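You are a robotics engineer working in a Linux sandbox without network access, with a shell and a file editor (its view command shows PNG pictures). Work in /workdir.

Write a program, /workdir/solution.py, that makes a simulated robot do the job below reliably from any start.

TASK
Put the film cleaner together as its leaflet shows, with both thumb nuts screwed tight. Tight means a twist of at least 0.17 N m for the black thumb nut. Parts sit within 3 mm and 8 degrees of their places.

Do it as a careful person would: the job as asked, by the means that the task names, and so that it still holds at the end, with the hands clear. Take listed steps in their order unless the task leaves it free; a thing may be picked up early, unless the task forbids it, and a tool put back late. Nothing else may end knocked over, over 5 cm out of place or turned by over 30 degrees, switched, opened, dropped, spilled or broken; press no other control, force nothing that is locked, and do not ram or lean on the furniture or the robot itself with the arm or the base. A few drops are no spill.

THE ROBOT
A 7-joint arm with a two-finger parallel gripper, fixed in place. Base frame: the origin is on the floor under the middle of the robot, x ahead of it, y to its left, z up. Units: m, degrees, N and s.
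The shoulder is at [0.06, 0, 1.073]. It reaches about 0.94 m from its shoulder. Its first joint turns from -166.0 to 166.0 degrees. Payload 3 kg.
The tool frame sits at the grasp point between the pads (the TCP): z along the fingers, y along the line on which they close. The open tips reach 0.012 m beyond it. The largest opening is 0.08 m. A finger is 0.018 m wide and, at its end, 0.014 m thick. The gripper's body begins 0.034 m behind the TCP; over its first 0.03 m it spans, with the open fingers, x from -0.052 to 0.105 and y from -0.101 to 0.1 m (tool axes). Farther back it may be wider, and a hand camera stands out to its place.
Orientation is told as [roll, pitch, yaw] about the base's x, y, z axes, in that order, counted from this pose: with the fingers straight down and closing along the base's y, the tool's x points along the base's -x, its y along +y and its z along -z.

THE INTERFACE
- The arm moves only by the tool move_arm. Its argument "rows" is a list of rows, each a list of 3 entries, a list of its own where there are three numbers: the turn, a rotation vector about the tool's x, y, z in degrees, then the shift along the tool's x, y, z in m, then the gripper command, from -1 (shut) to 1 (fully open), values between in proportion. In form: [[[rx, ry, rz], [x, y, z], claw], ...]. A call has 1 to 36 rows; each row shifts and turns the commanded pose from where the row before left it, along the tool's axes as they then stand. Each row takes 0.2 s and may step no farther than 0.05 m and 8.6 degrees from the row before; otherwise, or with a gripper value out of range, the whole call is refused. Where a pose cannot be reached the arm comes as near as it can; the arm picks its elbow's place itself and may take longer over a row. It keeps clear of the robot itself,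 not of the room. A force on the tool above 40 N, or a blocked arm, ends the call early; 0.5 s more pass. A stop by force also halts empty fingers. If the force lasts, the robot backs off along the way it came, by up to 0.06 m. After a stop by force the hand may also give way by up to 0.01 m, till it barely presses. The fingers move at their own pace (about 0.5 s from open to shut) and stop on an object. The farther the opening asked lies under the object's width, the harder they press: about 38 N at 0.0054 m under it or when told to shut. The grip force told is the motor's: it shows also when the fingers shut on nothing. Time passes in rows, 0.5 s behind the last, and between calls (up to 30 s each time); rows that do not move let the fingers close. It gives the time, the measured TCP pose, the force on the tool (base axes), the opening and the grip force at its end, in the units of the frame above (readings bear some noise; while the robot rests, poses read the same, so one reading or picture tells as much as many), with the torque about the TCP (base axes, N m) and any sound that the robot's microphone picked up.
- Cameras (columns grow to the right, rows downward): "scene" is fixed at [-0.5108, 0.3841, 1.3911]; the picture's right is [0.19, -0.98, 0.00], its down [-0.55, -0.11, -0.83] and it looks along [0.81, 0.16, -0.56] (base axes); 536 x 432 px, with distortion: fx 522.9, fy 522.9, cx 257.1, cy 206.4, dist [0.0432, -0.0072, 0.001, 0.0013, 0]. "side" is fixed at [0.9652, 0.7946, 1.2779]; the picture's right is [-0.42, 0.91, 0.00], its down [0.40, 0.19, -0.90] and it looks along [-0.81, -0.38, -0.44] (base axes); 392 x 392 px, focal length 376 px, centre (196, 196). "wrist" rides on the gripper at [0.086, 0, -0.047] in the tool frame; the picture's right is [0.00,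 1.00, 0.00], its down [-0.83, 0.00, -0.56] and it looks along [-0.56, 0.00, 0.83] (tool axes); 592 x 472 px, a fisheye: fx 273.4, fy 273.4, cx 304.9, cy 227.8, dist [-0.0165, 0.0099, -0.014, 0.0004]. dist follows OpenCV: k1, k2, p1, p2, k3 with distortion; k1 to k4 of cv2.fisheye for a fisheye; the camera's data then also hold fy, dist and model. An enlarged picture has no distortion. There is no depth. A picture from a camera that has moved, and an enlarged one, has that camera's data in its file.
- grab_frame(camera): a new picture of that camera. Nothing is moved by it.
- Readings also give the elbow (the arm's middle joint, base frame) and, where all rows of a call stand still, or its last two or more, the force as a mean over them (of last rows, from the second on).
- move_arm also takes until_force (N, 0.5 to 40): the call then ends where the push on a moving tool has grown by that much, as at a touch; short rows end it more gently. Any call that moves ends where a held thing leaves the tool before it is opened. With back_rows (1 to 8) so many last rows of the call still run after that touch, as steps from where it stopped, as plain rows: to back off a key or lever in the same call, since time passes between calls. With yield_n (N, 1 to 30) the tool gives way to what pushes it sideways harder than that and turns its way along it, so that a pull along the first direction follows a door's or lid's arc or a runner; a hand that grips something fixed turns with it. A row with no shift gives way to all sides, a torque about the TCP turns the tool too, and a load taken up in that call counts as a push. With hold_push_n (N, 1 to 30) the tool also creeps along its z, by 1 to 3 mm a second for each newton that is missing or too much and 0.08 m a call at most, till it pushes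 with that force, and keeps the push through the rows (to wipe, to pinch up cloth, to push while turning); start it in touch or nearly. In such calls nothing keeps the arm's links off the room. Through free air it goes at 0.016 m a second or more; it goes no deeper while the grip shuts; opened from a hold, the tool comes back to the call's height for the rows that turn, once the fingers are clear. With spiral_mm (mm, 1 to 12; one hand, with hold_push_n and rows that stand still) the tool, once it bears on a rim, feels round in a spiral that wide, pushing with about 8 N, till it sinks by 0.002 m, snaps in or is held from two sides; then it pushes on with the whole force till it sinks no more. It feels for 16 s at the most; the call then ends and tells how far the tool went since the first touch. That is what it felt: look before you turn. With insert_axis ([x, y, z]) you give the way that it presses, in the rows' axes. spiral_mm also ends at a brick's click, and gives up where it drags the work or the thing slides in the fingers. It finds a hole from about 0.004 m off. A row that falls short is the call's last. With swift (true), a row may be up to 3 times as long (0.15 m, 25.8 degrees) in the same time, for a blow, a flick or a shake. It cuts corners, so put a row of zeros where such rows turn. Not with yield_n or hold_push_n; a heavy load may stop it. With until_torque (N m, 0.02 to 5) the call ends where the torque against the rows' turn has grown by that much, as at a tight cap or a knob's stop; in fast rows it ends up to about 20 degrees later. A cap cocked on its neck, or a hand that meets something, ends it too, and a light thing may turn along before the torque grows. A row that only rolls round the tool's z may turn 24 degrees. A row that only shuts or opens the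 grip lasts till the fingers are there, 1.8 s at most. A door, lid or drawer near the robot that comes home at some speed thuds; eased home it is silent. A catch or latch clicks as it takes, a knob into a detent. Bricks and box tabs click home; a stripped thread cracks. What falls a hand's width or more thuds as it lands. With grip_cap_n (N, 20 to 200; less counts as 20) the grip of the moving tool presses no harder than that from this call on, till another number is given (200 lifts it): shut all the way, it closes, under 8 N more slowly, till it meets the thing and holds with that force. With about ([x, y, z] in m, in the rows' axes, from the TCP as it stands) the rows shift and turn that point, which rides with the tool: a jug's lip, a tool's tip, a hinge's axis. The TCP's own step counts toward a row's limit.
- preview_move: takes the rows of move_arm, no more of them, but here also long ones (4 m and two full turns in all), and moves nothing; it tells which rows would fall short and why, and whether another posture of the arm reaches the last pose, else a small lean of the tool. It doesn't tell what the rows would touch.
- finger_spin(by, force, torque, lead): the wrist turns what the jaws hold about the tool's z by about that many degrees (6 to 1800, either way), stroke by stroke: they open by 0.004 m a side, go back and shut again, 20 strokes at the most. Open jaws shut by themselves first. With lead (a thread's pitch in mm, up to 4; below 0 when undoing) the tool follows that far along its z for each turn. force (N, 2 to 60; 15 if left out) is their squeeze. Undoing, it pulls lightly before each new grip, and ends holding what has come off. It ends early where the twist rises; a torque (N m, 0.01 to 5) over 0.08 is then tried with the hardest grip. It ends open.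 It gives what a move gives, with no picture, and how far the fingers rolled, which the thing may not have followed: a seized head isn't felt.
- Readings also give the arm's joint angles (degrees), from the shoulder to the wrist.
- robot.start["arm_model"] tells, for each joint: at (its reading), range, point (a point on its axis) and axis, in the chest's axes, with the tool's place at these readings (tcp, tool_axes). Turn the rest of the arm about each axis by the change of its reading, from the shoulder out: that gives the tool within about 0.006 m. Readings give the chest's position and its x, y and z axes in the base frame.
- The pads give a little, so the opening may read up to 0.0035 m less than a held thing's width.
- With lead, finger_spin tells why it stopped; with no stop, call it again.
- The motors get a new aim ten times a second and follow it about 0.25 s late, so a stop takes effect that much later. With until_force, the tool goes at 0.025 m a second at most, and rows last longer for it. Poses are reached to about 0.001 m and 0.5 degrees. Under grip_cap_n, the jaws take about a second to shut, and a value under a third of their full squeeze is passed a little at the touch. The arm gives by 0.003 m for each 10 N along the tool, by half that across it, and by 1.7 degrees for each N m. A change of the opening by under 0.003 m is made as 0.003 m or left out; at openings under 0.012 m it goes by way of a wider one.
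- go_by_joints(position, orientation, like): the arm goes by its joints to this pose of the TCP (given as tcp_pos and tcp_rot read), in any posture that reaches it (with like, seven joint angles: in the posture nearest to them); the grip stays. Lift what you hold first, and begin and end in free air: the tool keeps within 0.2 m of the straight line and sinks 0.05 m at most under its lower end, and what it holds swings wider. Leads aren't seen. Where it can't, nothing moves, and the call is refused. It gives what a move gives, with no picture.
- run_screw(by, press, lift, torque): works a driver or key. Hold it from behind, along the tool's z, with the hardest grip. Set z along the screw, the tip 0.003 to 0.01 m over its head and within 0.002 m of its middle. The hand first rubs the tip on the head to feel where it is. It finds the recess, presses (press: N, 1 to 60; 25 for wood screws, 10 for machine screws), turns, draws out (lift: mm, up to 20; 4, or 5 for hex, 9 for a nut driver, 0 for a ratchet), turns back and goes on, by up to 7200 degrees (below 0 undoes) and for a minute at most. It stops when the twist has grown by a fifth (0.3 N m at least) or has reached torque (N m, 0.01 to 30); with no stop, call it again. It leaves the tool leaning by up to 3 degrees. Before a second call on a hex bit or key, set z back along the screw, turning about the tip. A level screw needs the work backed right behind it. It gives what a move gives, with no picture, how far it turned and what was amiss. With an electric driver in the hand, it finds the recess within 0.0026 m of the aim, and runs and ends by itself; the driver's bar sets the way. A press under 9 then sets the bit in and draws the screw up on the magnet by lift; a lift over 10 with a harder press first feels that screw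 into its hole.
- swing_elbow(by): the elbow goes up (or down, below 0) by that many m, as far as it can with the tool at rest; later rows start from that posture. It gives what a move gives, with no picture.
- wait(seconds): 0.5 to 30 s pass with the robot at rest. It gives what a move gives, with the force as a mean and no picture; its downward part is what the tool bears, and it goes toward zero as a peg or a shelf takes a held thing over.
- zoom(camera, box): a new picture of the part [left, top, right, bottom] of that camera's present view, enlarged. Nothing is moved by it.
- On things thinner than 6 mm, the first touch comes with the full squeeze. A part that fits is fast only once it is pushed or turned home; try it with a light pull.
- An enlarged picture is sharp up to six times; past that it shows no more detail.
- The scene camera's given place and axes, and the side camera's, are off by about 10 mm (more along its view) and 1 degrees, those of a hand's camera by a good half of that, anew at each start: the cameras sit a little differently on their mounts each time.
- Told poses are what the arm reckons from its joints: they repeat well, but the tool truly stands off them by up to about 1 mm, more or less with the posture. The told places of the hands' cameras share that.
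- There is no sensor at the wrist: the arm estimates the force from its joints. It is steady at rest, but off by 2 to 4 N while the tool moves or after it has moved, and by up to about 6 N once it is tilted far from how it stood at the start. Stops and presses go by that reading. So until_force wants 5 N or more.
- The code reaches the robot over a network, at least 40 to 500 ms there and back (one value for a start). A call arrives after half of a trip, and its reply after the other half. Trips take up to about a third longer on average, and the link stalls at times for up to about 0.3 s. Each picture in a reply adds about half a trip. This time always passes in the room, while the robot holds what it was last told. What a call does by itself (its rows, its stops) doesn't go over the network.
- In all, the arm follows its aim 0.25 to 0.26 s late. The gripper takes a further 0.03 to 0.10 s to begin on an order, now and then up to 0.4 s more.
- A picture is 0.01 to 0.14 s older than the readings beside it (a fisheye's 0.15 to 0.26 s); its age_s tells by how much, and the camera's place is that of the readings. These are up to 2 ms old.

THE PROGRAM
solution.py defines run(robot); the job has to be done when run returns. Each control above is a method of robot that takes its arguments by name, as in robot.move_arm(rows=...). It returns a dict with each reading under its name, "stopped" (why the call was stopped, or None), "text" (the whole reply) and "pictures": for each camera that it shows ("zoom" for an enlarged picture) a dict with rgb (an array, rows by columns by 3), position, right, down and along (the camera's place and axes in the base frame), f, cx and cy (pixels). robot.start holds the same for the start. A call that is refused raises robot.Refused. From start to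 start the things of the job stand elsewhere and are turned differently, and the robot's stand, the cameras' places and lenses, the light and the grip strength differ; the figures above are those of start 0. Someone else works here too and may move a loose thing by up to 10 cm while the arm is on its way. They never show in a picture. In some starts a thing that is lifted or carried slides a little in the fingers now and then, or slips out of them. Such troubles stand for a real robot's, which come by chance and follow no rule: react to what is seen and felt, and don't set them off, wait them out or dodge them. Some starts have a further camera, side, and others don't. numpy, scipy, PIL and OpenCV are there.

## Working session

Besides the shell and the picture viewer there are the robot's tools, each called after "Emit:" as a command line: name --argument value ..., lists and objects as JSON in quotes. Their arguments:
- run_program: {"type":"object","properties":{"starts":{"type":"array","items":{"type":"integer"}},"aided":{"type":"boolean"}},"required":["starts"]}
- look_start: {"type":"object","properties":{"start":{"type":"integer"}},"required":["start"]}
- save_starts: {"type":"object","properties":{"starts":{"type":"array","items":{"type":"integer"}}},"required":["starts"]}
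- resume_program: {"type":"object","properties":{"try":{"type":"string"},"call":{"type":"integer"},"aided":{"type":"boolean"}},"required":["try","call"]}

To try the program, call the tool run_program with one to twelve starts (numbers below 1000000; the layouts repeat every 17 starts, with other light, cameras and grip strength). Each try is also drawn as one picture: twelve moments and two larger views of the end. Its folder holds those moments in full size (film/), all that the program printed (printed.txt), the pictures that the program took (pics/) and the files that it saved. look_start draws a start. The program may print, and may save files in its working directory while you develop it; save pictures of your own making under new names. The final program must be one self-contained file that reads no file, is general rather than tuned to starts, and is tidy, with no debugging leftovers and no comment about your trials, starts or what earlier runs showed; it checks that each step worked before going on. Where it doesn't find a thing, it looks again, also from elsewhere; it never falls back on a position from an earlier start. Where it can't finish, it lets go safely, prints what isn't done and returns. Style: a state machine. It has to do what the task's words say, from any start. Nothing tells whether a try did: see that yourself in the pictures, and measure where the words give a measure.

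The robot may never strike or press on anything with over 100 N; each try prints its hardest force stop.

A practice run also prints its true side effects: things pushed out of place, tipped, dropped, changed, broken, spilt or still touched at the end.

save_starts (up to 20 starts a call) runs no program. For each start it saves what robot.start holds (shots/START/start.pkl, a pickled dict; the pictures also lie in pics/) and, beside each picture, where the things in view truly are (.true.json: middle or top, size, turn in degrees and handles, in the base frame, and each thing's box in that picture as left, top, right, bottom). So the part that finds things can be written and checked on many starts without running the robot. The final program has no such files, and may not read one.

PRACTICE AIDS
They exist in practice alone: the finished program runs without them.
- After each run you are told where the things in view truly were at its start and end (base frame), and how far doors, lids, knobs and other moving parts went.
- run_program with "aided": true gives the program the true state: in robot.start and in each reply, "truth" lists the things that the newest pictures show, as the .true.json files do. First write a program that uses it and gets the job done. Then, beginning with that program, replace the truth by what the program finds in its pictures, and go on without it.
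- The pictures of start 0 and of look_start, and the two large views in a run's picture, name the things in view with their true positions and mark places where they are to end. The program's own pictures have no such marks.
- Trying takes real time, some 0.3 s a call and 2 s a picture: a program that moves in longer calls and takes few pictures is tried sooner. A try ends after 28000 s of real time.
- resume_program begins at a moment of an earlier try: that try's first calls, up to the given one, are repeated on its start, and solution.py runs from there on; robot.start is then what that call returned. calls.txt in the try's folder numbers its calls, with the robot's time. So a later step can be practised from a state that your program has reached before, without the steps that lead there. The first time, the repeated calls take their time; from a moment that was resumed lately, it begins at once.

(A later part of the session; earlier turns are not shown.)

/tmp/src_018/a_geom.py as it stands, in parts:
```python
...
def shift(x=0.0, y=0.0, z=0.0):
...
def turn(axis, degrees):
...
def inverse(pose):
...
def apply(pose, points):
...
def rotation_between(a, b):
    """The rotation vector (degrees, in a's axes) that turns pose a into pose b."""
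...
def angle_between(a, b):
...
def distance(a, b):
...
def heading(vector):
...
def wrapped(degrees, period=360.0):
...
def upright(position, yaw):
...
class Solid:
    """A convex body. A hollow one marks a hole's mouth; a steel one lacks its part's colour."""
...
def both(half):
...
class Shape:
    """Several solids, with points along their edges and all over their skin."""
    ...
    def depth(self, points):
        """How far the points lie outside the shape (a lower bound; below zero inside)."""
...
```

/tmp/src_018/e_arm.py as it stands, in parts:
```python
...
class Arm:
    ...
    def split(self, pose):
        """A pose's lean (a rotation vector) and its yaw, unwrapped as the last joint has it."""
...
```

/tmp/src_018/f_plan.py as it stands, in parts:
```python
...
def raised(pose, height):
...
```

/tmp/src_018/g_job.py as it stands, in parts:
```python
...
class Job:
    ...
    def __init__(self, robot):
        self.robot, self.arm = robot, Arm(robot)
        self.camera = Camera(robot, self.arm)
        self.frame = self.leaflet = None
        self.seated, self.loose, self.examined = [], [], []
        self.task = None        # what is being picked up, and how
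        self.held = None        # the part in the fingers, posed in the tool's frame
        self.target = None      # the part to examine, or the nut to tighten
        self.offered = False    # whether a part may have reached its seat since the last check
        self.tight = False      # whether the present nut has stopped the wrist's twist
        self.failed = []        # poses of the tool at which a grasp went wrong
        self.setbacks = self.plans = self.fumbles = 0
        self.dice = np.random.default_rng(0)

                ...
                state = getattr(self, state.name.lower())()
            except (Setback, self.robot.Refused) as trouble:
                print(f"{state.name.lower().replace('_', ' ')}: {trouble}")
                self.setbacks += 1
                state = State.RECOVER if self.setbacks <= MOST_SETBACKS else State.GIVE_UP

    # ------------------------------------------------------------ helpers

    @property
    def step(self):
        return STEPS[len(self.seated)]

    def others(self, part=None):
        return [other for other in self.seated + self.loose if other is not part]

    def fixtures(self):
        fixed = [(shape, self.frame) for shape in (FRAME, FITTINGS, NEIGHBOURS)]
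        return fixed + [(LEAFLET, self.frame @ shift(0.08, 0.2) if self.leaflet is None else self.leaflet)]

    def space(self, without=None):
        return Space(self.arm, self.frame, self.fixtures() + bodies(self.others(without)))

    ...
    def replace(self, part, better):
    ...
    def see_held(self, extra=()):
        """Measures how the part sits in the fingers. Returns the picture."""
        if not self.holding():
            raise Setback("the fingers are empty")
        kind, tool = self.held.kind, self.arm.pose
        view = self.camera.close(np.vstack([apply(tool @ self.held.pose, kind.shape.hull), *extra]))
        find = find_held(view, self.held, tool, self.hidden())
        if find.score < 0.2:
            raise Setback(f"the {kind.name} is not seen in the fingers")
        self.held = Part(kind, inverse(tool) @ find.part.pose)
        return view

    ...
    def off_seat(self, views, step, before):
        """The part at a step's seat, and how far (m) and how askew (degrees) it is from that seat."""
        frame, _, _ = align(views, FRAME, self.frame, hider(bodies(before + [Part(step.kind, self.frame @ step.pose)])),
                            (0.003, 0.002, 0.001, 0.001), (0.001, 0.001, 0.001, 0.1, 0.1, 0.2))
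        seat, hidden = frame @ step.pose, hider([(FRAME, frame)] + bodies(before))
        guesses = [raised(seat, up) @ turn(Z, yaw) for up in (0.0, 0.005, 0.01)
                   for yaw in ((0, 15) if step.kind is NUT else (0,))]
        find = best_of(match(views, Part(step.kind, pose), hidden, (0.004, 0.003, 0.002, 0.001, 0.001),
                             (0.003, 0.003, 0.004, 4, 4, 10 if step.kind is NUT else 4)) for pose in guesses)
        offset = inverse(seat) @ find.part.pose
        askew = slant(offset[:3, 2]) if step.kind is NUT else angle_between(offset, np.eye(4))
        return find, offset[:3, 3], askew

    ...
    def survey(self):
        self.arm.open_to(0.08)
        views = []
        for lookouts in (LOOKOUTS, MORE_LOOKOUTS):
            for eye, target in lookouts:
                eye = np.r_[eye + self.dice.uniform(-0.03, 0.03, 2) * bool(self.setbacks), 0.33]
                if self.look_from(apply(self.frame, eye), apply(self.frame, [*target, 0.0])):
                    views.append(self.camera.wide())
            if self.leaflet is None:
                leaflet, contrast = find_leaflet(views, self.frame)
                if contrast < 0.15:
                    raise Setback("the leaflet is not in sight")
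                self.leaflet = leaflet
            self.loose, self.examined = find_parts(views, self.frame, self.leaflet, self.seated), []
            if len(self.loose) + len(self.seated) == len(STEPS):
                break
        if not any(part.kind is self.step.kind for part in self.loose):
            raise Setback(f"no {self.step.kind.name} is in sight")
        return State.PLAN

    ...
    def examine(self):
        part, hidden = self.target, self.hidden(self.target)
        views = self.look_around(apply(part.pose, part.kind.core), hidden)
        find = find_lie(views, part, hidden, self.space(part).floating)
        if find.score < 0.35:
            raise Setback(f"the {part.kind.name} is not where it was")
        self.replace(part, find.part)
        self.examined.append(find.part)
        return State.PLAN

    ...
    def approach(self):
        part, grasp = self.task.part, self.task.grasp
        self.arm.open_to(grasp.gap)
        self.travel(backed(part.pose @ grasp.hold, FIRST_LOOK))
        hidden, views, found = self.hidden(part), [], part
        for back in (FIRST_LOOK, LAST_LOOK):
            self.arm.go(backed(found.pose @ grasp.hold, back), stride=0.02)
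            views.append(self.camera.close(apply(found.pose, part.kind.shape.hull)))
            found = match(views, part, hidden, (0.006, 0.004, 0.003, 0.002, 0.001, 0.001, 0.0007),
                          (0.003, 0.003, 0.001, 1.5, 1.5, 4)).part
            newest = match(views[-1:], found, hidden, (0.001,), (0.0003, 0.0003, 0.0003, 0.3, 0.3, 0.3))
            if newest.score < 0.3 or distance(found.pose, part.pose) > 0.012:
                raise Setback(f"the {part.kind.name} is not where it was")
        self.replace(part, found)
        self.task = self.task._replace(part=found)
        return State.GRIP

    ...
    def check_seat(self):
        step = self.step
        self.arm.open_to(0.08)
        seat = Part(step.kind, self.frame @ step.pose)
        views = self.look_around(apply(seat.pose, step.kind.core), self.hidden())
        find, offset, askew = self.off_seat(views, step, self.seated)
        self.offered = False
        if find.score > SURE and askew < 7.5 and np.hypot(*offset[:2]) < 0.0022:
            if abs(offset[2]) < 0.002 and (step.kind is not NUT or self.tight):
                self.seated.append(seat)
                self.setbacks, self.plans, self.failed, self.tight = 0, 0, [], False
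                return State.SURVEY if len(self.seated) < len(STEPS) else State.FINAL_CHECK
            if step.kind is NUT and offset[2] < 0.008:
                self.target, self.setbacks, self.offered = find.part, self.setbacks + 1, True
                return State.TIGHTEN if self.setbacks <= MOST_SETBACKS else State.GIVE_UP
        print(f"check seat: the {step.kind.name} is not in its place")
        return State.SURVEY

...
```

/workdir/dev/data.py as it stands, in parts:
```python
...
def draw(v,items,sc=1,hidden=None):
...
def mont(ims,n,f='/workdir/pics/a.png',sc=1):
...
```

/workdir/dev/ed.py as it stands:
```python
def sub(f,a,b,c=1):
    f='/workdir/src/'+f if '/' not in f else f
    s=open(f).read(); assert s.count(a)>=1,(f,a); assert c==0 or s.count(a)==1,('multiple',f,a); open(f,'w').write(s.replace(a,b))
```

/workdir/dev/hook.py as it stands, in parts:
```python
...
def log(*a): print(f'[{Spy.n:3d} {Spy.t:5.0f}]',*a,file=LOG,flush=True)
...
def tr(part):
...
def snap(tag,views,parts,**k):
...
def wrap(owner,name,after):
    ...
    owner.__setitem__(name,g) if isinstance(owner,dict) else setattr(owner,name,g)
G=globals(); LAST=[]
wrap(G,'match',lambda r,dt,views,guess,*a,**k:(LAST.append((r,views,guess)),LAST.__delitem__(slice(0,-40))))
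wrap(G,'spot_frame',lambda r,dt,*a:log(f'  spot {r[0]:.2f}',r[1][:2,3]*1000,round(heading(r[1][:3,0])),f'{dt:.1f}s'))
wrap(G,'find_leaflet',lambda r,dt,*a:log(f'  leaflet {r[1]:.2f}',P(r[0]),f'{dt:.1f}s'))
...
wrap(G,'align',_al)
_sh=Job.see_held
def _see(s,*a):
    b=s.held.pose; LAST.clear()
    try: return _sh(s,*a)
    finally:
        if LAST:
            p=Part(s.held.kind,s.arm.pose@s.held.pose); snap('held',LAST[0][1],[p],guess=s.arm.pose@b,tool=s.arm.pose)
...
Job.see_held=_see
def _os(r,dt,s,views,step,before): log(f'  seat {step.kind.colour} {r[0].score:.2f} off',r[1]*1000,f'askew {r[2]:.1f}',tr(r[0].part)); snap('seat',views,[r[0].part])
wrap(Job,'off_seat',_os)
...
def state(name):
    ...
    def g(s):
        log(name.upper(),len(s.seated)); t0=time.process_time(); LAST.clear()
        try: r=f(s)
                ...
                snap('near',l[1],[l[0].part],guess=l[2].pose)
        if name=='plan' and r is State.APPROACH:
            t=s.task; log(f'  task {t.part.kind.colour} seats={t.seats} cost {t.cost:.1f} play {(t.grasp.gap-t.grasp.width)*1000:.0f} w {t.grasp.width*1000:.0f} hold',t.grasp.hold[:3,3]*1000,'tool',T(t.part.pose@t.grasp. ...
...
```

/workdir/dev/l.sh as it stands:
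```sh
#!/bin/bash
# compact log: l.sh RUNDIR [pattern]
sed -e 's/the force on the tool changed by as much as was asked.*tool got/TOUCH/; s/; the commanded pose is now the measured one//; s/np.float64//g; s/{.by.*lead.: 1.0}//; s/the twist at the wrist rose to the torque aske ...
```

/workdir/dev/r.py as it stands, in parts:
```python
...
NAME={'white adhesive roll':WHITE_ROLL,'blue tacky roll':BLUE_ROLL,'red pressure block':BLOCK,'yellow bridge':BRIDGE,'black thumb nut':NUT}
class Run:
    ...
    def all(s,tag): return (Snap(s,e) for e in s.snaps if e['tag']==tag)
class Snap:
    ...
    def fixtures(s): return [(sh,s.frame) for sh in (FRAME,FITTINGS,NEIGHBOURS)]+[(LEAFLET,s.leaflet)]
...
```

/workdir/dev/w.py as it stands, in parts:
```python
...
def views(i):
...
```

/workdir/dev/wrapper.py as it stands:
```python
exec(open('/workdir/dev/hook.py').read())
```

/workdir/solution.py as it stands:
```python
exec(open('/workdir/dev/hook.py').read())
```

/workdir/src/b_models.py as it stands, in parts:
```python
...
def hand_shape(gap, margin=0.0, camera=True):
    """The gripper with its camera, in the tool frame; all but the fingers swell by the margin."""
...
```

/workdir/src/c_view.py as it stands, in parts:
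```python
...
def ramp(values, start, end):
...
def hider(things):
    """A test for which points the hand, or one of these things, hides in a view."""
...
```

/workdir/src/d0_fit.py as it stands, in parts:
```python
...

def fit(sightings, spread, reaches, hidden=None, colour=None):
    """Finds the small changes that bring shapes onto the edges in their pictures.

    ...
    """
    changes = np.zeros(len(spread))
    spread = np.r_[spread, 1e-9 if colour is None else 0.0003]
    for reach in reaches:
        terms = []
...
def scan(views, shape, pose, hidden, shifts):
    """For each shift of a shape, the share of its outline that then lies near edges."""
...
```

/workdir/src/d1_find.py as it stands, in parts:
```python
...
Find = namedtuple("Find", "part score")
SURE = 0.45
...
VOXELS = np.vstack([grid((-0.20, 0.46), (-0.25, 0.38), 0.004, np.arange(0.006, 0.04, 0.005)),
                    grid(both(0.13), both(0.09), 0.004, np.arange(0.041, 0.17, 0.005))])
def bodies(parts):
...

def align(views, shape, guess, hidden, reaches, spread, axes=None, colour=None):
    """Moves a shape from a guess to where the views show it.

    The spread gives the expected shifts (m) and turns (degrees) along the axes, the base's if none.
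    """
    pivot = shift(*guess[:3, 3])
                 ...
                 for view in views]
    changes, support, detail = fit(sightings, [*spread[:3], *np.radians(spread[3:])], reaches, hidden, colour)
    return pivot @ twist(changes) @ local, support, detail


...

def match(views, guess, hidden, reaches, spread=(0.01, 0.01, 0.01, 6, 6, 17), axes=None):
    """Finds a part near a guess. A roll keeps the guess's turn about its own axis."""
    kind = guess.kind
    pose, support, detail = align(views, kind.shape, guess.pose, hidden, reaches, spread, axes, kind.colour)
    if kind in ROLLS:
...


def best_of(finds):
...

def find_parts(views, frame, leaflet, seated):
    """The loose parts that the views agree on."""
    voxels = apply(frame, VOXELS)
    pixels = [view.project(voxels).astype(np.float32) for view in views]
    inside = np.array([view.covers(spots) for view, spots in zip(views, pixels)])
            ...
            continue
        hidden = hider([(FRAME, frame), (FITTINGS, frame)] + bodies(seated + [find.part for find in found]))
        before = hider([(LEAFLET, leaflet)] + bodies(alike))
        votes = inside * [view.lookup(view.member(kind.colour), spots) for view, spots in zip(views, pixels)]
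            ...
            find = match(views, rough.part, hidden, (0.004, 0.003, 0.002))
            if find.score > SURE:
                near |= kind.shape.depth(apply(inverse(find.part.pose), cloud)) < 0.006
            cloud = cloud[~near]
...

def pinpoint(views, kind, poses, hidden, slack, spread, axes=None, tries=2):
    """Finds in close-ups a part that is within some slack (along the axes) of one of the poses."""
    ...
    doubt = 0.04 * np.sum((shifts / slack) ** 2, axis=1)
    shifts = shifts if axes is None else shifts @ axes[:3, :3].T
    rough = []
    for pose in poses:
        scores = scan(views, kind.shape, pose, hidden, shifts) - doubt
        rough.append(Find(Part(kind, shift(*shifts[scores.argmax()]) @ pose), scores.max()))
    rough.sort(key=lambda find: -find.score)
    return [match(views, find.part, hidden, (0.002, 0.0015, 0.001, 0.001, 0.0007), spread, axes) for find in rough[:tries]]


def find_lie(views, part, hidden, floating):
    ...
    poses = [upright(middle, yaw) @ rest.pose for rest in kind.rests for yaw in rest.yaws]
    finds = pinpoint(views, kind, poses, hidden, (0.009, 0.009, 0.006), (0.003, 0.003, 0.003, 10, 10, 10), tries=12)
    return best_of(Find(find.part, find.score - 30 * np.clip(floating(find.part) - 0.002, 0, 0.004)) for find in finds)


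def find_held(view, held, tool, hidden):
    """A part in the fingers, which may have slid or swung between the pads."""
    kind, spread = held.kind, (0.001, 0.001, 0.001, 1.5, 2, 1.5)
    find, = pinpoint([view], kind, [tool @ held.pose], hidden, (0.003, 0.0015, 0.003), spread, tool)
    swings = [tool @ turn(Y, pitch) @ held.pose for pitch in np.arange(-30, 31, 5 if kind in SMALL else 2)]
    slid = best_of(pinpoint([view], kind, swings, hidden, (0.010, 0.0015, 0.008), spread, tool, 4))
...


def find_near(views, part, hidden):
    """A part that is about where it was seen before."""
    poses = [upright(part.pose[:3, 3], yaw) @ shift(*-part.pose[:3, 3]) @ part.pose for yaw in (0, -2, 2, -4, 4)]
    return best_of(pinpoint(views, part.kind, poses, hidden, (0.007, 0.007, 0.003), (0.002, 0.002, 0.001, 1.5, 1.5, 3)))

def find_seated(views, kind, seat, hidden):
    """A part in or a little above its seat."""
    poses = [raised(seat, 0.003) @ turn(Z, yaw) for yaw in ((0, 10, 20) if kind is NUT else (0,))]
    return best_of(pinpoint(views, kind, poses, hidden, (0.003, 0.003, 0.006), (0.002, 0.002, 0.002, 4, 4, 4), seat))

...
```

```bash
cd /workdir; cat > /tmp/e.py <<'EOF'
exec(open('/workdir/dev/ed.py').read())
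sub('d0_fit.py','''def fit(sightings, spread, reaches, hidden=None, colour=None):''','''def fit(sightings, spread, reaches, hidden=None, colour=None, start=0.0):''')
sub('d0_fit.py','''    changes = np.zeros(len(spread))
    spread = np.r_[spread, 1e-9 if colour is None else 0.0003]
''','''    changes = np.zeros(len(spread)) + start
    soft = colour in ("white", "blue") or sightings[0][0].lens is not None
    spread = np.r_[spread, 1e-9 if colour is None else 0.0003 if soft else SW]
''')
sub('d1_find.py','''def align(views, shape, guess, hidden, reaches, spread, axes=None, colour=None):
    """Moves a shape from a guess to where the views show it.

    The spread gives the expected shifts (m) and turns (degrees) along the axes, the base's if none.
''','''def align(views, shape, guess, hidden, reaches, spread, axes=None, colour=None, start=(0, 0, 0)):
    """Moves a shape from a guess to where the views show it, starting with a given shift.

    The spread gives the expected shifts (m) and turns (degrees) along the axes, the base's if none.
''')
sub('d1_find.py','''    changes, support, detail = fit(sightings, [*spread[:3], *np.radians(spread[3:])], reaches, hidden, colour)
''','''    spread = [*spread[:3], *np.radians(spread[3:])]
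    changes, support, detail = fit(sightings, spread, reaches, hidden, colour, [*start, 0, 0, 0])
''')
sub('d1_find.py','''spread=(0.01, 0.01, 0.01, 6, 6, 17), axes=None):''','''spread=(0.01, 0.01, 0.01, 6, 6, 17), axes=None, start=(0, 0, 0)):''')
sub('d1_find.py','''hidden, reaches, spread, axes, kind.colour)''','''hidden, reaches, spread, axes, kind.colour, start)''')
sub('d1_find.py','''    shifts = shifts if axes is None else shifts @ axes[:3, :3].T
    rough = []
    for pose in poses:
        scores = scan(views, kind.shape, pose, hidden, shifts) - doubt
        rough.append(Find(Part(kind, shift(*shifts[scores.argmax()]) @ pose), scores.max()))
    rough.sort(key=lambda find: -find.score)
    return [match(views, find.part, hidden, (0.002, 0.0015, 0.001, 0.001, 0.0007), spread, axes) for find in rough[:tries]]
''','''    turned = shifts if axes is None else shifts @ axes[:3, :3].T
    scores = np.array([scan(views, kind.shape, pose, hidden, turned) - doubt for pose in poses])
    reaches = (0.002, 0.0015, 0.001, 0.001, 0.0007)
    return [match(views, Part(kind, poses[k]), hidden, reaches, spread, axes, shifts[scores[k].argmax()])
            for k in np.argsort(-scores.max(axis=1))[:tries]]
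''')
sub('d1_find.py','''(0.009, 0.009, 0.006), (0.003, 0.003, 0.003, 10, 10, 10), tries=12)''','''(0.009, 0.009, 0.006), (0.006, 0.006, 0.004, 10, 10, 10), tries=12)''')
sub('d1_find.py','''    kind, spread = held.kind, (0.001, 0.001, 0.001, 1.5, 2, 1.5)
    find, = pinpoint([view], kind, [tool @ held.pose], hidden, (0.003, 0.0015, 0.003), spread, tool)
''','''    kind, spread = held.kind, (HS, 0.001, HS, 1.5, 2, 1.5)
    find, = pinpoint([view], kind, [tool @ held.pose], hidden, (0.003, 0.0015, 0.003), spread, tool)
    spread = (0.003, 0.001, 0.003, 1.5, 2, 1.5)
''')
sub('d1_find.py','''(0.007, 0.007, 0.003), (0.002, 0.002, 0.001, 1.5, 1.5, 3)))''','''(0.007, 0.007, 0.003), (0.004, 0.004, 0.001, 1.5, 1.5, 3)))''')
sub('d1_find.py','''(0.003, 0.003, 0.006), (0.002, 0.002, 0.002, 4, 4, 4), seat))''','''(0.003, 0.003, 0.006), (0.003, 0.003, 0.005, 4, 4, 4), seat))''')
sub('/workdir/dev/t_held.py','rows=[]','rows=[]; SW=float(os.environ["SW"]); HS=float(os.environ["HS"])')
EOF
python /tmp/e.py; export OMP_NUM_THREADS=1 OPENBLAS_NUM_THREADS=1; (SW=0.0001 HS=0.0006 python dev/t_held.py '018_*' > /tmp/o1 &  SW=0.00003 HS=0.0004 python dev/t_held.py '018_*' > /tmp/o2; wait); cat /tmp/o1; echo; cat /tmp/o2
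```

```text
white 31 mean [-0.2  0.2  0.1] sd [0.6 1.0 0.9] rot [ 0.0 -0.1  0.1] [0.1 1.0 0.4]
      018_start0 224 [ 0.3 -0.1 -2.2] [-0.2 -1.2 -0.6] 0.86
      018_start5 188 [-0.9 -0.5  3.3] [ 0.0 -3.4 -0.3] 0.91
      018_start5 192 [-2.3 -1.4  2.5] [ 0.0 -3.5 -0.4] 0.81
blue 39 mean [-0.6 -0.1  0.6] sd [1.1 1.0 2.0] rot [-0.0 -0.3  0.0] [0.1 1.7 0.4]
      018_start2 77 [-2.8  1.0 -0.6] [0.0 0.6 0.0] 0.95
      018_start3 76 [-2.1  1.9  0.9] [ 0.0 -0.3  0.2] 0.95
      018_start5 120 [-1.7 -1.5  3.2] [-0.0 -1.9 -0.7] 0.87
      018_start5 123 [-1.6 -1.7  3.2] [-0.0 -1.8 -0.5] 0.86
      018_start6 43 [-5.6 -1.3 11.5] [-0.1 -9.9  0.1] 0.92
      018_start6 106 [-2.0 -1.2  1.4] [-0.0 -0.7 -0.0] 0.90
      018_start6 108 [-2.6 -1.2  1.1] [ 0.0 -0.9 -0.1] 0.90
red 30 mean [-0.6  0.1  0.2] sd [0.7 0.8 1.1] rot [ 0.1  0.7 -0.1] [0.4 1.0 0.2]
      018_start2 222 [-2.1 -0.5  1.2] [-0.1  0.1  0.0] 0.99
      018_start3 186 [-0.8  1.4  3.7] [0.4 0.3 0.3] 1.00
      018_start3 188 [-0.2  1.6  3.2] [0.3 1.2 0.4] 0.97
      018_start6 218 [-2.6 -0.6  0.0] [-0.0  0.6 -0.1] 0.85
      018_start6 256 [-1.5 -0.8  1.7] [-0.1  1.4 -0.2] 0.88
      018_start6 258 [-1.9 -0.9  2.0] [-0.1  1.1 -0.2] 0.86
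      018_start9 227 [-2.2 -0.3  0.5] [ 0.2 -3.1 -0.1] 0.93
yellow 21 mean [-0.0  0.1  0.2] sd [0.5 0.9 1.0] rot [-0.1  0.4  0.1] [0.3 1.3 0.4]
      018_start9 265 [0.2 0.6 3.0] [-0.2  4.4 -0.1] 0.92
      018_start9 267 [0.5 0.6 3.0] [-0.4  4.5 -0.2] 0.94
black 32 mean [-0.1  0.0 -0.2] sd [0.4 0.8 0.5] rot [0.0 0.2 0.0] [0.2 0.5 0.1]

white 31 mean [-0.2  0.2  0.1] sd [0.6 1.0 0.9] rot [ 0.0 -0.1  0.1] [0.1 1.0 0.4]
      018_start0 224 [ 0.3 -0.1 -2.2] [-0.2 -1.2 -0.6] 0.86
      018_start5 188 [-0.9 -0.5  3.3] [ 0.0 -3.4 -0.3] 0.91
      018_start5 192 [-2.3 -1.4  2.5] [ 0.0 -3.5 -0.4] 0.81
blue 39 mean [-0.6 -0.1  0.6] sd [1.2 1.0 2.0] rot [-0.0 -0.3  0.0] [0.1 1.7 0.4]
      018_start2 77 [-2.8  1.0 -0.6] [0.0 0.6 0.0] 0.95
      018_start3 76 [-2.1  1.9  0.9] [ 0.0 -0.3  0.2] 0.95
      018_start5 120 [-1.7 -1.5  3.2] [-0.0 -1.9 -0.7] 0.87
      018_start5 123 [-1.6 -1.7  3.2] [-0.0 -1.8 -0.5] 0.86
      018_start6 43 [-5.6 -1.3 11.5] [-0.1 -9.9  0.1] 0.92
      018_start6 106 [-2.0 -1.2  1.4] [-0.0 -0.7 -0.0] 0.90
      018_start6 108 [-2.6 -1.2  1.1] [ 0.0 -0.9 -0.1] 0.90
red 30 mean [-0.7  0.1  0.3] sd [0.8 0.8 1.1] rot [ 0.2  0.7 -0.1] [0.5 1.1 0.3]
      018_start2 222 [-2.2 -0.5  1.3] [-0.1  0.1  0.0] 0.99
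      018_start3 186 [-0.8  1.4  3.7] [0.4 0.2 0.3] 1.00
      018_start3 188 [-0.3  1.6  3.3] [0.3 1.2 0.4] 0.97
      018_start6 218 [-2.7 -0.6  0.1] [ 0.0  0.5 -0.1] 0.85
      018_start6 258 [-1.9 -0.9  2.1] [-0.1  1.1 -0.2] 0.85
      018_start9 227 [-2.3 -0.3  0.6] [ 0.1 -3.2 -0.1] 0.93
yellow 21 mean [-0.1  0.1  0.2] sd [0.5 0.9 1.0] rot [-0.1  0.4  0.1] [0.3 1.3 0.4]
      018_start9 265 [0.2 0.6 3.0] [-0.3  4.4 -0.1] 0.92
      018_start9 267 [0.5 0.6 3.0] [-0.4  4.4 -0.2] 0.94
black 32 mean [-0.2  0.0 -0.2] sd [0.6 0.8 0.4] rot [0.0 0.2 0.0] [0.2 0.4 0.1]
```

```bash
cd /workdir; cat > /tmp/e.py <<'EOF'
exec(open('/workdir/dev/ed.py').read())
sub('d0_fit.py','else SW]','else 0.0001]')
sub('d1_find.py','(HS, 0.001, HS,','(0.0006, 0.001, 0.0006,')
sub('/workdir/dev/t_held.py','; SW=float(os.environ["SW"]); HS=float(os.environ["HS"])','')
sub('g_job.py','''        hidden, views, found = self.hidden(part), [], part
''','''        hidden, views, found = self.hidden(part), [], part
''')
sub('g_job.py','''            found = match(views, part, hidden, (0.006, 0.004, 0.003, 0.002, 0.001, 0.001, 0.0007),
                          (0.003, 0.003, 0.001, 1.5, 1.5, 4)).part
            newest = match(views[-1:], found, hidden, (0.001,), (0.0003, 0.0003, 0.0003, 0.3, 0.3, 0.3))
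            if newest.score < 0.3 or distance(found.pose, part.pose) > 0.012:
''','''            found = find_near(views, part, hidden).part
            if match(views[-1:], found, hidden, (0.001,), (0.0003,) * 3 + (0.3,) * 3).score < self.enough:
''')
sub('g_job.py','''        guesses = [raised(seat, up) @ turn(Z, yaw) for up in (0.0, 0.005, 0.01)
                   for yaw in ((0, 15) if step.kind is NUT else (0,))]
        find = best_of(match(views, Part(step.kind, pose), hidden, (0.004, 0.003, 0.002, 0.001, 0.001),
                             (0.003, 0.003, 0.004, 4, 4, 10 if step.kind is NUT else 4)) for pose in guesses)
''','''        find = find_seated(views, step.kind, seat, hidden)
''')
sub('g_job.py','''    def others(self, part=None):''','''    @property
    def enough(self):
        """The score that a close-up has to reach. It sinks with each setback, for poor light's sake."""
        return max(0.3, 0.58 - 0.04 * self.setbacks)

    def others(self, part=None):''')
sub('g_job.py','if find.score < 0.2:','if find.score < self.enough - 0.15:')
sub('g_job.py','''        if find.score < 0.35:
''','''        if find.score < self.enough:
            self.mirages.append(part)
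''')
sub('g_job.py','''        self.failed = []        # poses of the tool at which a grasp went wrong
''','''        self.failed = []        # poses of the tool at which a grasp went wrong
        self.mirages = []       # parts that a closer look did not bear out
''')
sub('g_job.py','if find.score > SURE and askew','if find.score > self.enough - 0.05 and askew')
sub('g_job.py','find_parts(views, self.frame, self.leaflet, self.seated), []','find_parts(views, self.frame, self.leaflet, self.seated, self.mirages), []')
sub('d1_find.py','''def find_parts(views, frame, leaflet, seated):
    """The loose parts that the views agree on."""
    voxels = apply(frame, VOXELS)
''','''def plausible(part, things, mirages):
    """From 1 down to 0, as a part reaches into other things or is where a look has found nothing."""
    core = apply(part.pose, part.kind.core)
    inside = np.any([shape.depth(apply(inverse(pose), core)) < 0 for shape, pose in things], axis=0)
    refuted = sum(other.kind is part.kind and distance(other.pose, part.pose) < 0.012 for other in mirages)
    return ramp(inside.mean(), 0.4, 0.1) * 0.75 ** refuted


def find_parts(views, frame, leaflet, seated, mirages):
    """The loose parts that the views agree on."""
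    voxels = apply(frame, VOXELS)
''')
sub('d1_find.py','''        hidden = hider([(FRAME, frame), (FITTINGS, frame)] + bodies(seated + [find.part for find in found]))
        before''','''        things = [(FRAME, frame), (FITTINGS, frame)] + bodies(seated + [find.part for find in found])
        hidden = hider(things)
        before''')
sub('d1_find.py','''            if find.score > SURE:
''','''            find = Find(find.part, find.score * plausible(find.part, things, mirages))
            if find.score > SURE:
''')
EOF
python /tmp/e.py; cat > dev/t_survey.py <<'EOF'
# re-runs the stored surveys; compares with truth where there is one
exec(open('/workdir/dev/r.py').read())
_b=best_of
bad=0;n=0;errs={}
for name in sys.argv[1:]:
  for d in sorted(glob.glob(f'/workdir/runs/{name}')):
    R=Run(d)
    for s in R.all('survey'):
        if os.environ.get('N') and str(s.n) not in os.environ['N'].split(','): continue
        ps=find_parts(s.views,s.frame,s.leaflet,s.seated,[]); n+=1
        msg=[]
        T=[t for t in s.truth if t['name'] in NAME]
        if len(ps)+len(s.seated)!=9: msg.append(f'count {len(ps)}+{len(s.seated)} (was {len(s.parts)}) views {len(s.views)}')
        for p in ps:
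            old=min([distance(p.pose,q.pose) for q in s.parts if q.kind is p.kind],default=9)
            e=min([np.linalg.norm(p.pose[:3,3]-t['centre']) for t in T if NAME[t['name']] is p.kind],default=9)
            if e<.02: errs.setdefault(p.kind.colour,[]).append(e*1000)
            if old>.006 or .007<e<.02: msg.append(f'{p.kind.colour} {apply(inverse(s.frame),p.pose[:3,3])*1000} old {old*1000:.0f} err {e*1000:.0f}')
        if msg: print(os.path.basename(d),s.n,msg,flush=True)
print(n,{k:np.percentile(v,[50,90,100]) for k,v in errs.items()})
EOF
export OMP_NUM_THREADS=1 OPENBLAS_NUM_THREADS=1; time (python dev/t_survey.py '018_start[0234]' > /tmp/o1 &  python dev/t_survey.py '018_start[5689]' > /tmp/o2; wait); cat /tmp/o1 /tmp/o2
```

```text
67 {'blue': array([1.7, 2.9, 3.4]), 'white': array([1.6, 2.7, 3.2]), 'yellow': array([1.9, 2.9, 3.5]), 'red': array([1.6, 2.7, 3.6]), 'black': array([1.9, 3.1, 6.5])}
018_start5 110 ['black [301.5 286.7   7.9] old 397 err 4']
018_start5 537 ['black [301.2 287.9   6.1] old 384 err 4']
018_start9 29 ['black [ 188.3 -150.5    0.2] old 0 err 7']
018_start9 63 ['black [ 188.1 -150.3    0.2] old 0 err 8']
018_start9 97 ['black [ 188.0 -149.7    0.7] old 0 err 7']
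018_start9 132 ['black [ 188.7 -150.4   -0.7] old 0 err 8']
018_start9 171 ['black [ 373.4 -167.4   -1.1] old 0 err 8', 'black [ 188.2 -150.3    0.1] old 0 err 8']
018_start9 213 ['black [ 188.2 -150.4   -0.2] old 0 err 8']
018_start9 252 ['black [ 373.4 -167.0   -0.7] old 0 err 8', 'black [ 188.2 -150.1    0.3] old 0 err 7']
018_start9 288 ['black [ 188.1 -150.1    0.4] old 0 err 7']
018_start9 348 ['black [ 188.3 -150.3   -0.1] old 0 err 8']
018_start9 362 ['black [ 188.0 -150.3    0.0] old 0 err 8']
018_start9 376 ['black [ 187.8 -150.2    0.2] old 0 err 8']
018_start9 404 ['black [ 188.9 -150.2   -0.8] old 0 err 8']
018_start9 418 ['black [ 188.6 -149.7    0.5] old 0 err 7']
018_start9 432 ['black [ 188.8 -149.8   -0.6] old 0 err 8']
018_start9 486 ['black [ 189.4 -150.9   -0.8] old 0 err 8']
018_start9 500 ['black [ 188.3 -151.0    0.1] old 0 err 8']
018_start9 528 ['black [ 188.8 -151.1    0.3] old 0 err 7']
018_start9 542 ['black [ 189.0 -150.7   -0.3] old 0 err 8']
018_start9 556 ['black [ 188.4 -150.7   -0.1] old 0 err 8']
68 {'blue': array([2.3, 3.7, 4.6]), 'white': array([2.0, 2.8, 3.7]), 'yellow': array([2.5, 3.1, 3.2]), 'red': array([2.6, 4.5, 5.7]), 'black': array([3.6, 7.6, 8.1])}
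real	2m32.297s
user	4m48.963s
sys	0m2.275s
```

```bash
cd /workdir; python - <<'EOF'
s=open('dev/hook.py').read()
a=s.index("_sh=Job.see_held"); b=s.index("def _os(")
s=s[:a]+'''def _fh(r,dt,view,held,tool,hidden):
    b=held.pose; h=inverse(tool)@r.part.pose; snap('held',[view],[r.part],guess=tool@b,tool=tool)
    log(f'  held {r.score:.2f} moved',(h-b)[:3,3]*1000,'rot',b[:3,:3]@rotation_between(b,h),'gap',JOB.arm.gap,JOB.arm.reading['grip_force'],tr(r.part))
wrap(G,'find_held',_fh)
def _fn(r,dt,views,part,hidden):
    snap('near',views,[r.part],guess=part.pose)
    log(f'  near {r.score:.2f} moved',JOB.frame[:3,:3].T@(r.part.pose-part.pose)[:3,3]*1000,f'{angle_between(r.part.pose,part.pose):.1f}',tr(r.part))
wrap(G,'find_near',_fn)
'''+s[b:]
a=s.index("        finally:\n            if name=='approach'"); b=s.index("        if name=='plan' and")
s=s[:a]+s[b:]
s=s.replace("G=globals(); LAST=[]\n","G=globals()\n").replace("wrap(G,'match',lambda r,dt,views,guess,*a,**k:(LAST.append((r,views,guess)),LAST.__delitem__(slice(0,-40))))\n","").replace("; LAST.clear()","")
open('dev/hook.py','w').write(s)
EOF
grep -n LAST dev/hook.py; dev/l.sh runs/018_start0 . 200 | sed -n '1,200p' | grep -B8 -A3 -m3 '!!' | head -70
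```

```text
[139 266] frame 0.83 [ 0.0 -0.1 0.1] rot [-0.0 0.0 0.0]
[142 272] lowered, 0.3 above; err [ 0.1 -0.2 0.3] [ 0.0 -0.2 0.2] F [-0.7 0.8 -0.7] [43.4 -0.8 89.6] z[ -0.1 1.7 -100.0] cam 0
[151 287] frame 0.91 [0.2 0.2 0.0] rot [-0.0 0.0 -0.2]
[151 287] seat blue 0.66 off [ 0.8 0.4 -1.2] askew 0.2 ERR [-1.8 1.3 -0.6] dyaw -0.1 ttilt 87
[160 302] found 6 in 4 views 2.9s: white [ 82 181 14] | yellow [ 270 -130 6] | red [313 202 11] | red [ 32 154 13] | black [267 134 7] | black [ 141 -155 8]
[160 302] task white seats=True cost 2.9 play 16 w 26 hold [-21.3 0.7 8.2] tool [102.7 174.8 21.8] z[ -9.1 11.5 -98.9] cam 165 2.9s
[166 317] near 0.88 0.90 0.53 0.88 moved [ 0.1 0.6 -0.4] 0.6 ERR [-2.1 0.7 0.2] dyaw -0.0 ttilt 10
[167 320] > move_arm {'until_force': 9} stopped in row 10: TOUCH F [0.0, 1.3, 0.6] gap 0.0418 tcp [103.8 175.0 31.9]
[167 320] !! Setback('the hand met something on its way to the white roll')
[178 337] found 6 in 4 views 2.0s: white [ 82 182 14] | yellow [ 270 -129 2] | red [ 32 155 12] | red [312 204 11] | black [267 135 7] | black [ 142 -155 6]
[178 337] task white seats=True cost 2.9 play 16 w 26 hold [0.3 1.4 8.1] tool [ 81.5 181.0 22.3] z[ 12.7 14.4 -98.1] cam -16 2.7s
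[184 352] near 0.87 0.88 0.86 0.86 moved [ 0.2 -0.6 -0.7] 1.1 ERR [-2.2 0.6 0.2] dyaw -0.0 ttilt 10
[185 355] > move_arm {'until_force': 9} stopped in row 10: TOUCH F [0.9, 0.3, -1.9] gap 0.0418 tcp [ 80.4 180.6 29.5]
[185 355] !! Setback('the hand met something on its way to the white roll')
[196 371] found 6 in 4 views 2.1s: white [ 82 181 14] | yellow [ 269 -129 6] | red [312 203 11] | red [ 32 155 13] | black [267 134 7] | black [ 141 -155 8]
[196 371] task white seats=True cost 2.7 play 16 w 26 hold [-21.6 0.7 8.1] tool [102.8 175.0 22.1] z[-18.6 13.9 -97.3] cam -14 2.7s
[202 382] near 0.84 0.85 0.80 0.87 moved [ 0.4 0.3 -0.3] 0.4 ERR [-2.0 0.6 0.5] dyaw -0.0 ttilt 10
[203 385] > move_arm {'until_force': 9} stopped in row 11: TOUCH F [-0.5, 2.1, -1.7] gap 0.0418 tcp [104.6 176.1 27.5]
[203 385] !! Setback('the hand met something on its way to the white roll')
[214 401] found 6 in 4 views 2.1s: white [ 82 181 14] | yellow [ 269 -130 5] | red [312 202 12] | red [ 32 155 13] | black [267 134 7] | black [ 141 -155 8]
[214 401] task white seats=True cost 3.0 play 16 w 26 hold [-33.1 0.5 5.4] tool [113.9 171.8 19.3] z[-38.6 18.8 -90.3] cam -13 3.3s
[220 413] near 0.85 0.86 0.80 0.77 moved [ 1.0 0.5 -0.5] 0.9 ERR [-1.5 0.5 0.6] dyaw -0.0 ttilt 10
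```

```bash
cd /workdir; dev/l.sh runs/018_start0 . 200 | sed -n '/^\[220/,/^\[24/p' | head -12; export OMP_NUM_THREADS=1; python - <<'EOF'
exec(open('/workdir/dev/r.py').read())
R=Run('018_start0'); ims=[]
for n in (166,184):
    s=R.snap(n,'near')
    for v in s.views: ims.append(draw(v,[(s.parts[0].kind.shape,s.parts[0].pose),(LEAFLET,s.leaflet)],1,hider([])))
s=R.snap(160,'survey'); ims.append(draw(s.views[3],[(LEAFLET,s.leaflet)],1,hider([])))
print(inverse(s.frame)@s.leaflet*1000,[t for t in s.truth if 'leaf' in t['name']], s.leaflet[:3,3])
mont(ims,3,sc=.8)
EOF
```

```text
[220 413] near 0.85 0.86 0.80 0.77 moved [ 1.0 0.5 -0.5] 0.9 ERR [-1.5 0.5 0.6] dyaw -0.0 ttilt 10
[224 418] held 0.50/0.51 n19 moved [ 0.2 -0.2 -0.4] rot [-0.2 0.6 -0.5] gap 0.0254 37.8 ERR [-0.8 0.5 0.8] dyaw 0.3 ttilt 11
[227 424] held 0.28/0.32 n19 moved [ 0.1 -0.1 -0.0] rot [ 0.0 -0.0 0.0] gap 0.0254 37.9 ERR [-0.3 0.6 0.5] dyaw 0.2 ttilt 6
[227 424] frame 0.80 [-0.1 0.4 0.4] rot [-0.0 -0.0 0.0]
[230 429] lowered, 0.1 above; err [ 0.2 -0.2 0.1] [ 0.1 -0.2 0.2] F [-2.6 -0.4 -0.9] [ 32.6 -0.1 106.0] z[-41.6 0.4 -90.9] cam -1
[239 442] frame 0.87 [ 0.4 -0.5 -0.1] rot [-0.0 0.0 -0.0]
[239 442] seat white 0.91 off [-1.4 0.3 -0.5] askew 0.2 ERR [-0.8 0.5 0.0] dyaw 0.1 ttilt 7
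[248 453] found 5 in 4 views 1.5s: yellow [ 269 -130 5] | red [312 202 12] | red [ 32 154 13] | black [267 134 7] | black [ 142 -155 8]
[[1000.0    7.0    0.0   40.0]
 [  -7.0 1000.0    0.0  226.0]
 [   0.0    0.0 1000.0    0.0]
 [   0.0    0.0    0.0 1000.0]] [{'name': 'film cleaner leaflet', 'centre': [0.134, 0.88, 0.873], 'size': [0.42, 0.193, 0.265], 'yaw': 0.0, 'tilt': 0, 'foot_top_z': [0.74, 1.005]}] [0.1 0.8 0.7]
```

View /workdir/pics/a.png

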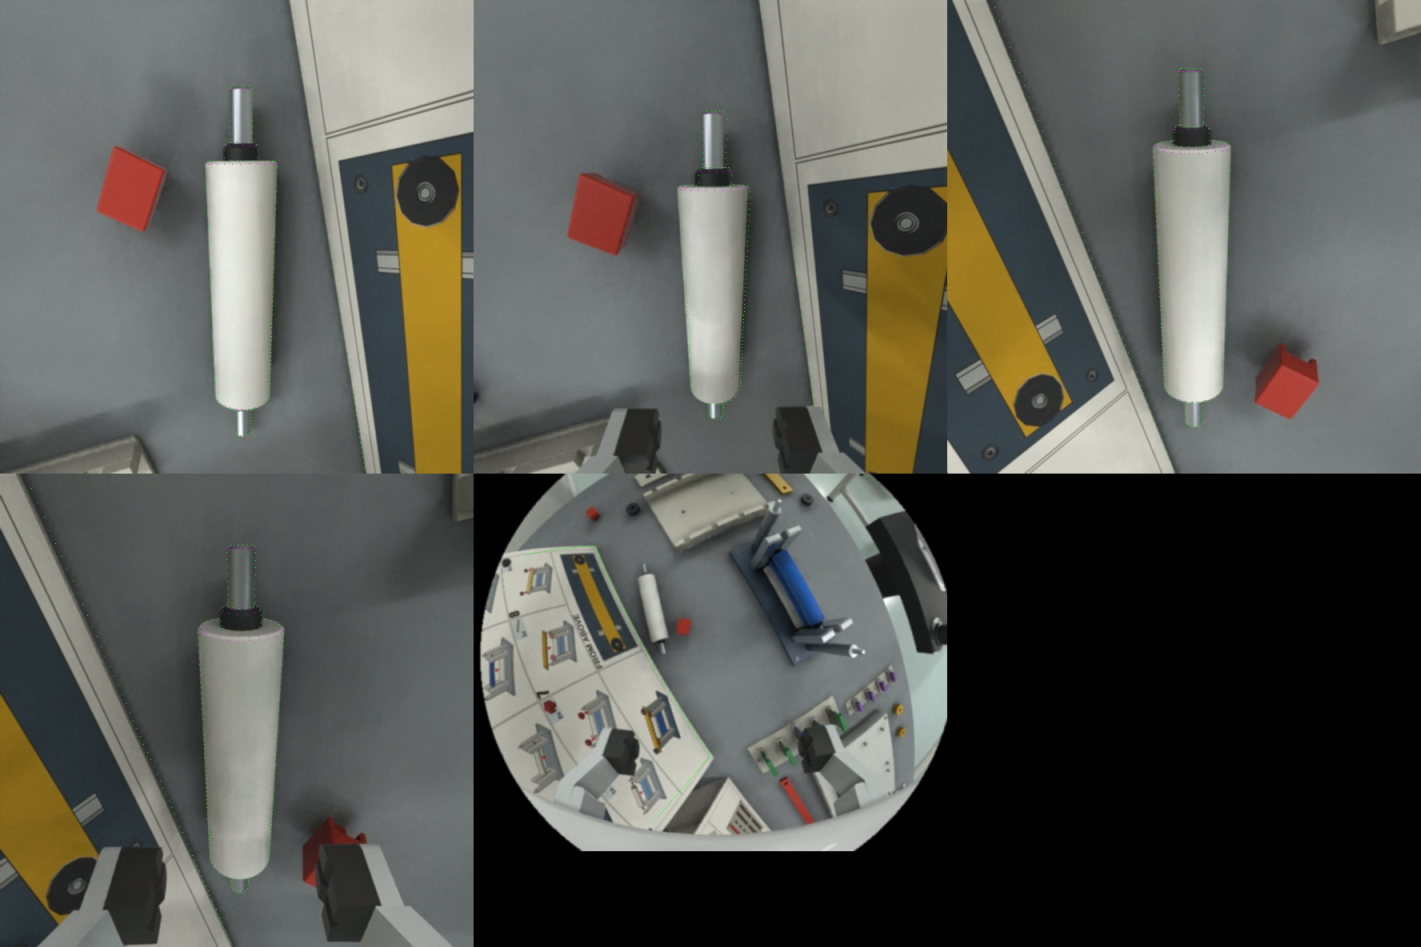

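```bash
cd /workdir; sed -n '168,170p' runs/018_start0/calls.txt | cut -c1-300; export OMP_NUM_THREADS=1; python - <<'EOF'
exec(open('/workdir/dev/r.py').read())
R=Run('018_start0')
for n,tcp in ((166,[103.8,175.0,31.9]),(184,[80.4,180.6,29.5]),(202,[104.6,176.1,27.5]),(220,[114.9,172.3,19.0])):
    s=R.snap(n,'near'); tool=s.views[-1].carrier.copy(); tool[:3,3]=apply(s.frame,np.array(tcp)/1000)
    h=hand_shape(.042,0.0)
    for name,(sh,p) in zip(['frame','fit','neigh','leaf']+[q.kind.name for q in s.loose],s.fixtures()+bodies(s.loose)):
        pts=apply(inverse(tool)@p,sh.skin); d=h.depth(pts)
        if d.min()<.02: print(n,name,f'{d.min()*1000:.1f}',pts[d.argmin()]*1000, 'B',apply(inverse(s.frame)@tool,pts[d.argmin()])*1000)
print(s.leaflet[:3,3]*1000, (s.leaflet@shift(0,.0965,.133))[:3,3]*1000)
EOF
```

```text
168 321.8 s move_arm
169 323.4 s move_arm
170 324.4 s move_arm
166 leaf 9.0 [ 21.9 100.3 -25.0] B [111.4 274.1  67.7]
166 white roll 7.4 [ -7.3 -13.6  18.6] B [105.6 162.2  11.5]
184 leaf 7.0 [ -25.7 -101.7  -32.3] B [ 76.7 280.1  75.7]
184 white roll 6.8 [ 9.4 14.2 16.9] B [ 88.4 166.8  11.5]
184 pressure block 18.2 [-27.2  36.0  -3.0] B [ 44.8 153.3  23.3]
202 leaf 7.1 [ -19.5 -101.1  -28.2] B [117.7 274.1  67.7]
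202 white roll 6.5 [-9.7 14.5 16.6] B [ 88.6 166.7  12.1]
220 fit 18.6 [ 36.5  57.1 -27.2] B [143.0 105.1  23.6]
220 leaf 6.0 [  14.5 -100.9  -30.3] B [165.0 260.9  49.8]
220 white roll 7.9 [-14.1 -13.1  11.0] B [101.5 189.8  15.9]
[137.4 786.8 739.6] [137.7 883.3 872.6]
```

```bash
cd /workdir; export OMP_NUM_THREADS=1; python - <<'EOF'
exec(open('/workdir/dev/r.py').read())
for d in sorted(glob.glob('/workdir/runs/01[68]_*')):
    R=Run(d); t=[t for e in R.snaps for t in e['truth'] or [] if 'leaf' in t['name']]
    e=R.snaps[-1]; L=e['leaflet']; F=e['frame']
    off=[]
    for e2 in R.snaps:
        if e2['tag']=='near':
            k,p=e2['parts'][0]; ts=[t_ for t_ in e2['truth'] if NAME.get(t_['name']) is KINDS[k]]
            if ts: off.append(min((p[:3,3]-t_['centre'] for t_ in ts),key=np.linalg.norm))
    off=np.median(off,0)
    T=upright(t[0]['centre']+off,t[0]['yaw'])
    print(os.path.basename(d),t[0]['size'],(inverse(T)@L@shift(0,.0965,.1325))[:3,3]*1000,wrapped(heading(L[:3,0])-t[0]['yaw'],180).__round__(2),'inB',(inverse(F)@L)[:3,3]*1000,round(heading((inverse(F)@L)[:3,0]),1), 'off',off*1000)
EOF
```

```text
016_start1 [0.42, 0.193, 0.265] [-1.9  1.1 -1.4] 0.88 inB [ 80.0 214.0   0.0] 0.8 off [-0.2  0.7  0.7]
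016_start7 [0.42, 0.193, 0.265] [-3.0  3.8 -1.3] -0.38 inB [ 77.0 216.0   0.0] -0.4 off [1.2 0.1 0.6]
018_start0 [0.42, 0.193, 0.265] [ 5.1  2.6 -1.1] -0.19 inB [ 40.0 226.0   0.0] -0.4 off [-1.4  0.7  0.2]
018_start2 [0.42, 0.193, 0.265] [-2.0  0.9 -0.8] -0.19 inB [148.0 209.9   0.0] 2.8 off [-1.8 -1.1  0.8]
018_start3 [0.42, 0.193, 0.265] [-1.2  0.9 -1.1] 0.77 inB [ 80.0 213.0   0.0] 0.8 off [-0.8 -1.5  0.4]
018_start4 [0.42, 0.193, 0.265] [-0.8  0.6 -1.0] 0.48 inB [ 64.0 215.0   0.0] 0.4 off [ 0.2 -1.2 -0.1]
018_start5 [0.42, 0.193, 0.265] [ 2.9  2.4 -1.4] -0.77 inB [ 46.0 219.0   0.0] -1.2 off [-0.3  1.0  0.7]
018_start6 [0.42, 0.193, 0.265] [ 0.1  1.4 -1.2] -0.78 inB [ 79.0 214.0   0.0] -0.8 off [-1.0  1.5  1.9]
018_start8 [0.42, 0.193, 0.265] [-3.4  1.6 -1.4] 1.2 inB [ 96.0 217.4   0.0] 2.0 off [-1.2 -0.4  1.4]
018_start9 [0.42, 0.193, 0.265] [ 3.1  0.8 -1.0] -1.38 inB [ 71.1 218.3   0.0] -2.4 off [-1.0  0.2  0.6]
```

```bash
cd /workdir; export OMP_NUM_THREADS=1; python - <<'EOF'
exec(open('/workdir/dev/r.py').read())
CARD=Shape([Solid([(x,y,z) for x in both(.21) for y,z in ((0,.0024),(.0003,.002),(.1906,.265),(.1909,.2646))])],.004)
for d in sorted(glob.glob('/workdir/runs/01[68]_*')):
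    R=Run(d); t=[t for e in R.snaps for t in e['truth'] or [] if 'leaf' in t['name']]
    s=next(R.all('survey')); L=s.leaflet; F=s.frame
    off=[]
    for e2 in R.snaps:
        if e2['tag']=='near':
            k,p=e2['parts'][0]; ts=[t_ for t_ in e2['truth'] if NAME.get(t_['name']) is KINDS[k]]
            if ts: off.append(min((p[:3,3]-t_['centre'] for t_ in ts),key=np.linalg.norm))
    off=np.median(off,0)
    T=upright(t[0]['centre']+off,t[0]['yaw'])
    out=[]
    for sh in (LEAFLET,CARD):
        L2,sup,_=align(s.views,sh,L,hider([(FRAME,F)]),(.005,.004,.003,.002,.002),(.004,.004,1e-4,.01,.01,1.5))
        out+=[(inverse(T)@L2@shift(0,.0965,.1325))[:3,3]*1000,wrapped(heading(L2[:3,0])-t[0]['yaw'],180).__round__(2),round(sup,2)]
    print(os.path.basename(d),*out)
EOF
```

```text
016_start1 [ 0.9  1.1 -1.4] 0.0 0.75 [ 0.9  0.7 -1.3] -0.0 0.82
016_start7 [-0.1  2.2 -1.3] -0.05 0.58 [-0.1  4.0 -1.3] -0.23 0.73
018_start0 [ 5.5  1.5 -1.1] 0.18 0.53 [ 5.7  1.3 -1.0] 0.12 0.68
018_start2 [ 2.0  3.0 -0.7] -0.47 0.79 [ 0.7  2.4 -0.7] -0.45 0.82
018_start3 [-0.0  2.2 -1.1] 0.26 0.83 [ 0.3  1.2 -1.1] 0.17 0.88
018_start4 [-0.3  2.4 -1.0] 0.14 0.71 [-0.6  1.9 -1.0] 0.22 0.84
018_start5 [ 2.7  1.7 -1.4] 0.08 0.45 [ 3.3  2.9 -1.4] -0.3 0.63
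018_start6 [ 0.0  1.1 -1.2] 0.07 0.67 [ 0.2  0.8 -1.2] -0.05 0.84
018_start8 [ 0.5  2.4 -1.4] 0.44 0.78 [ 0.3  1.5 -1.4] 0.52 0.83
018_start9 [-0.3  1.6 -1.0] -0.49 0.71 [-0.3  0.7 -1.0] -0.4 0.82
```

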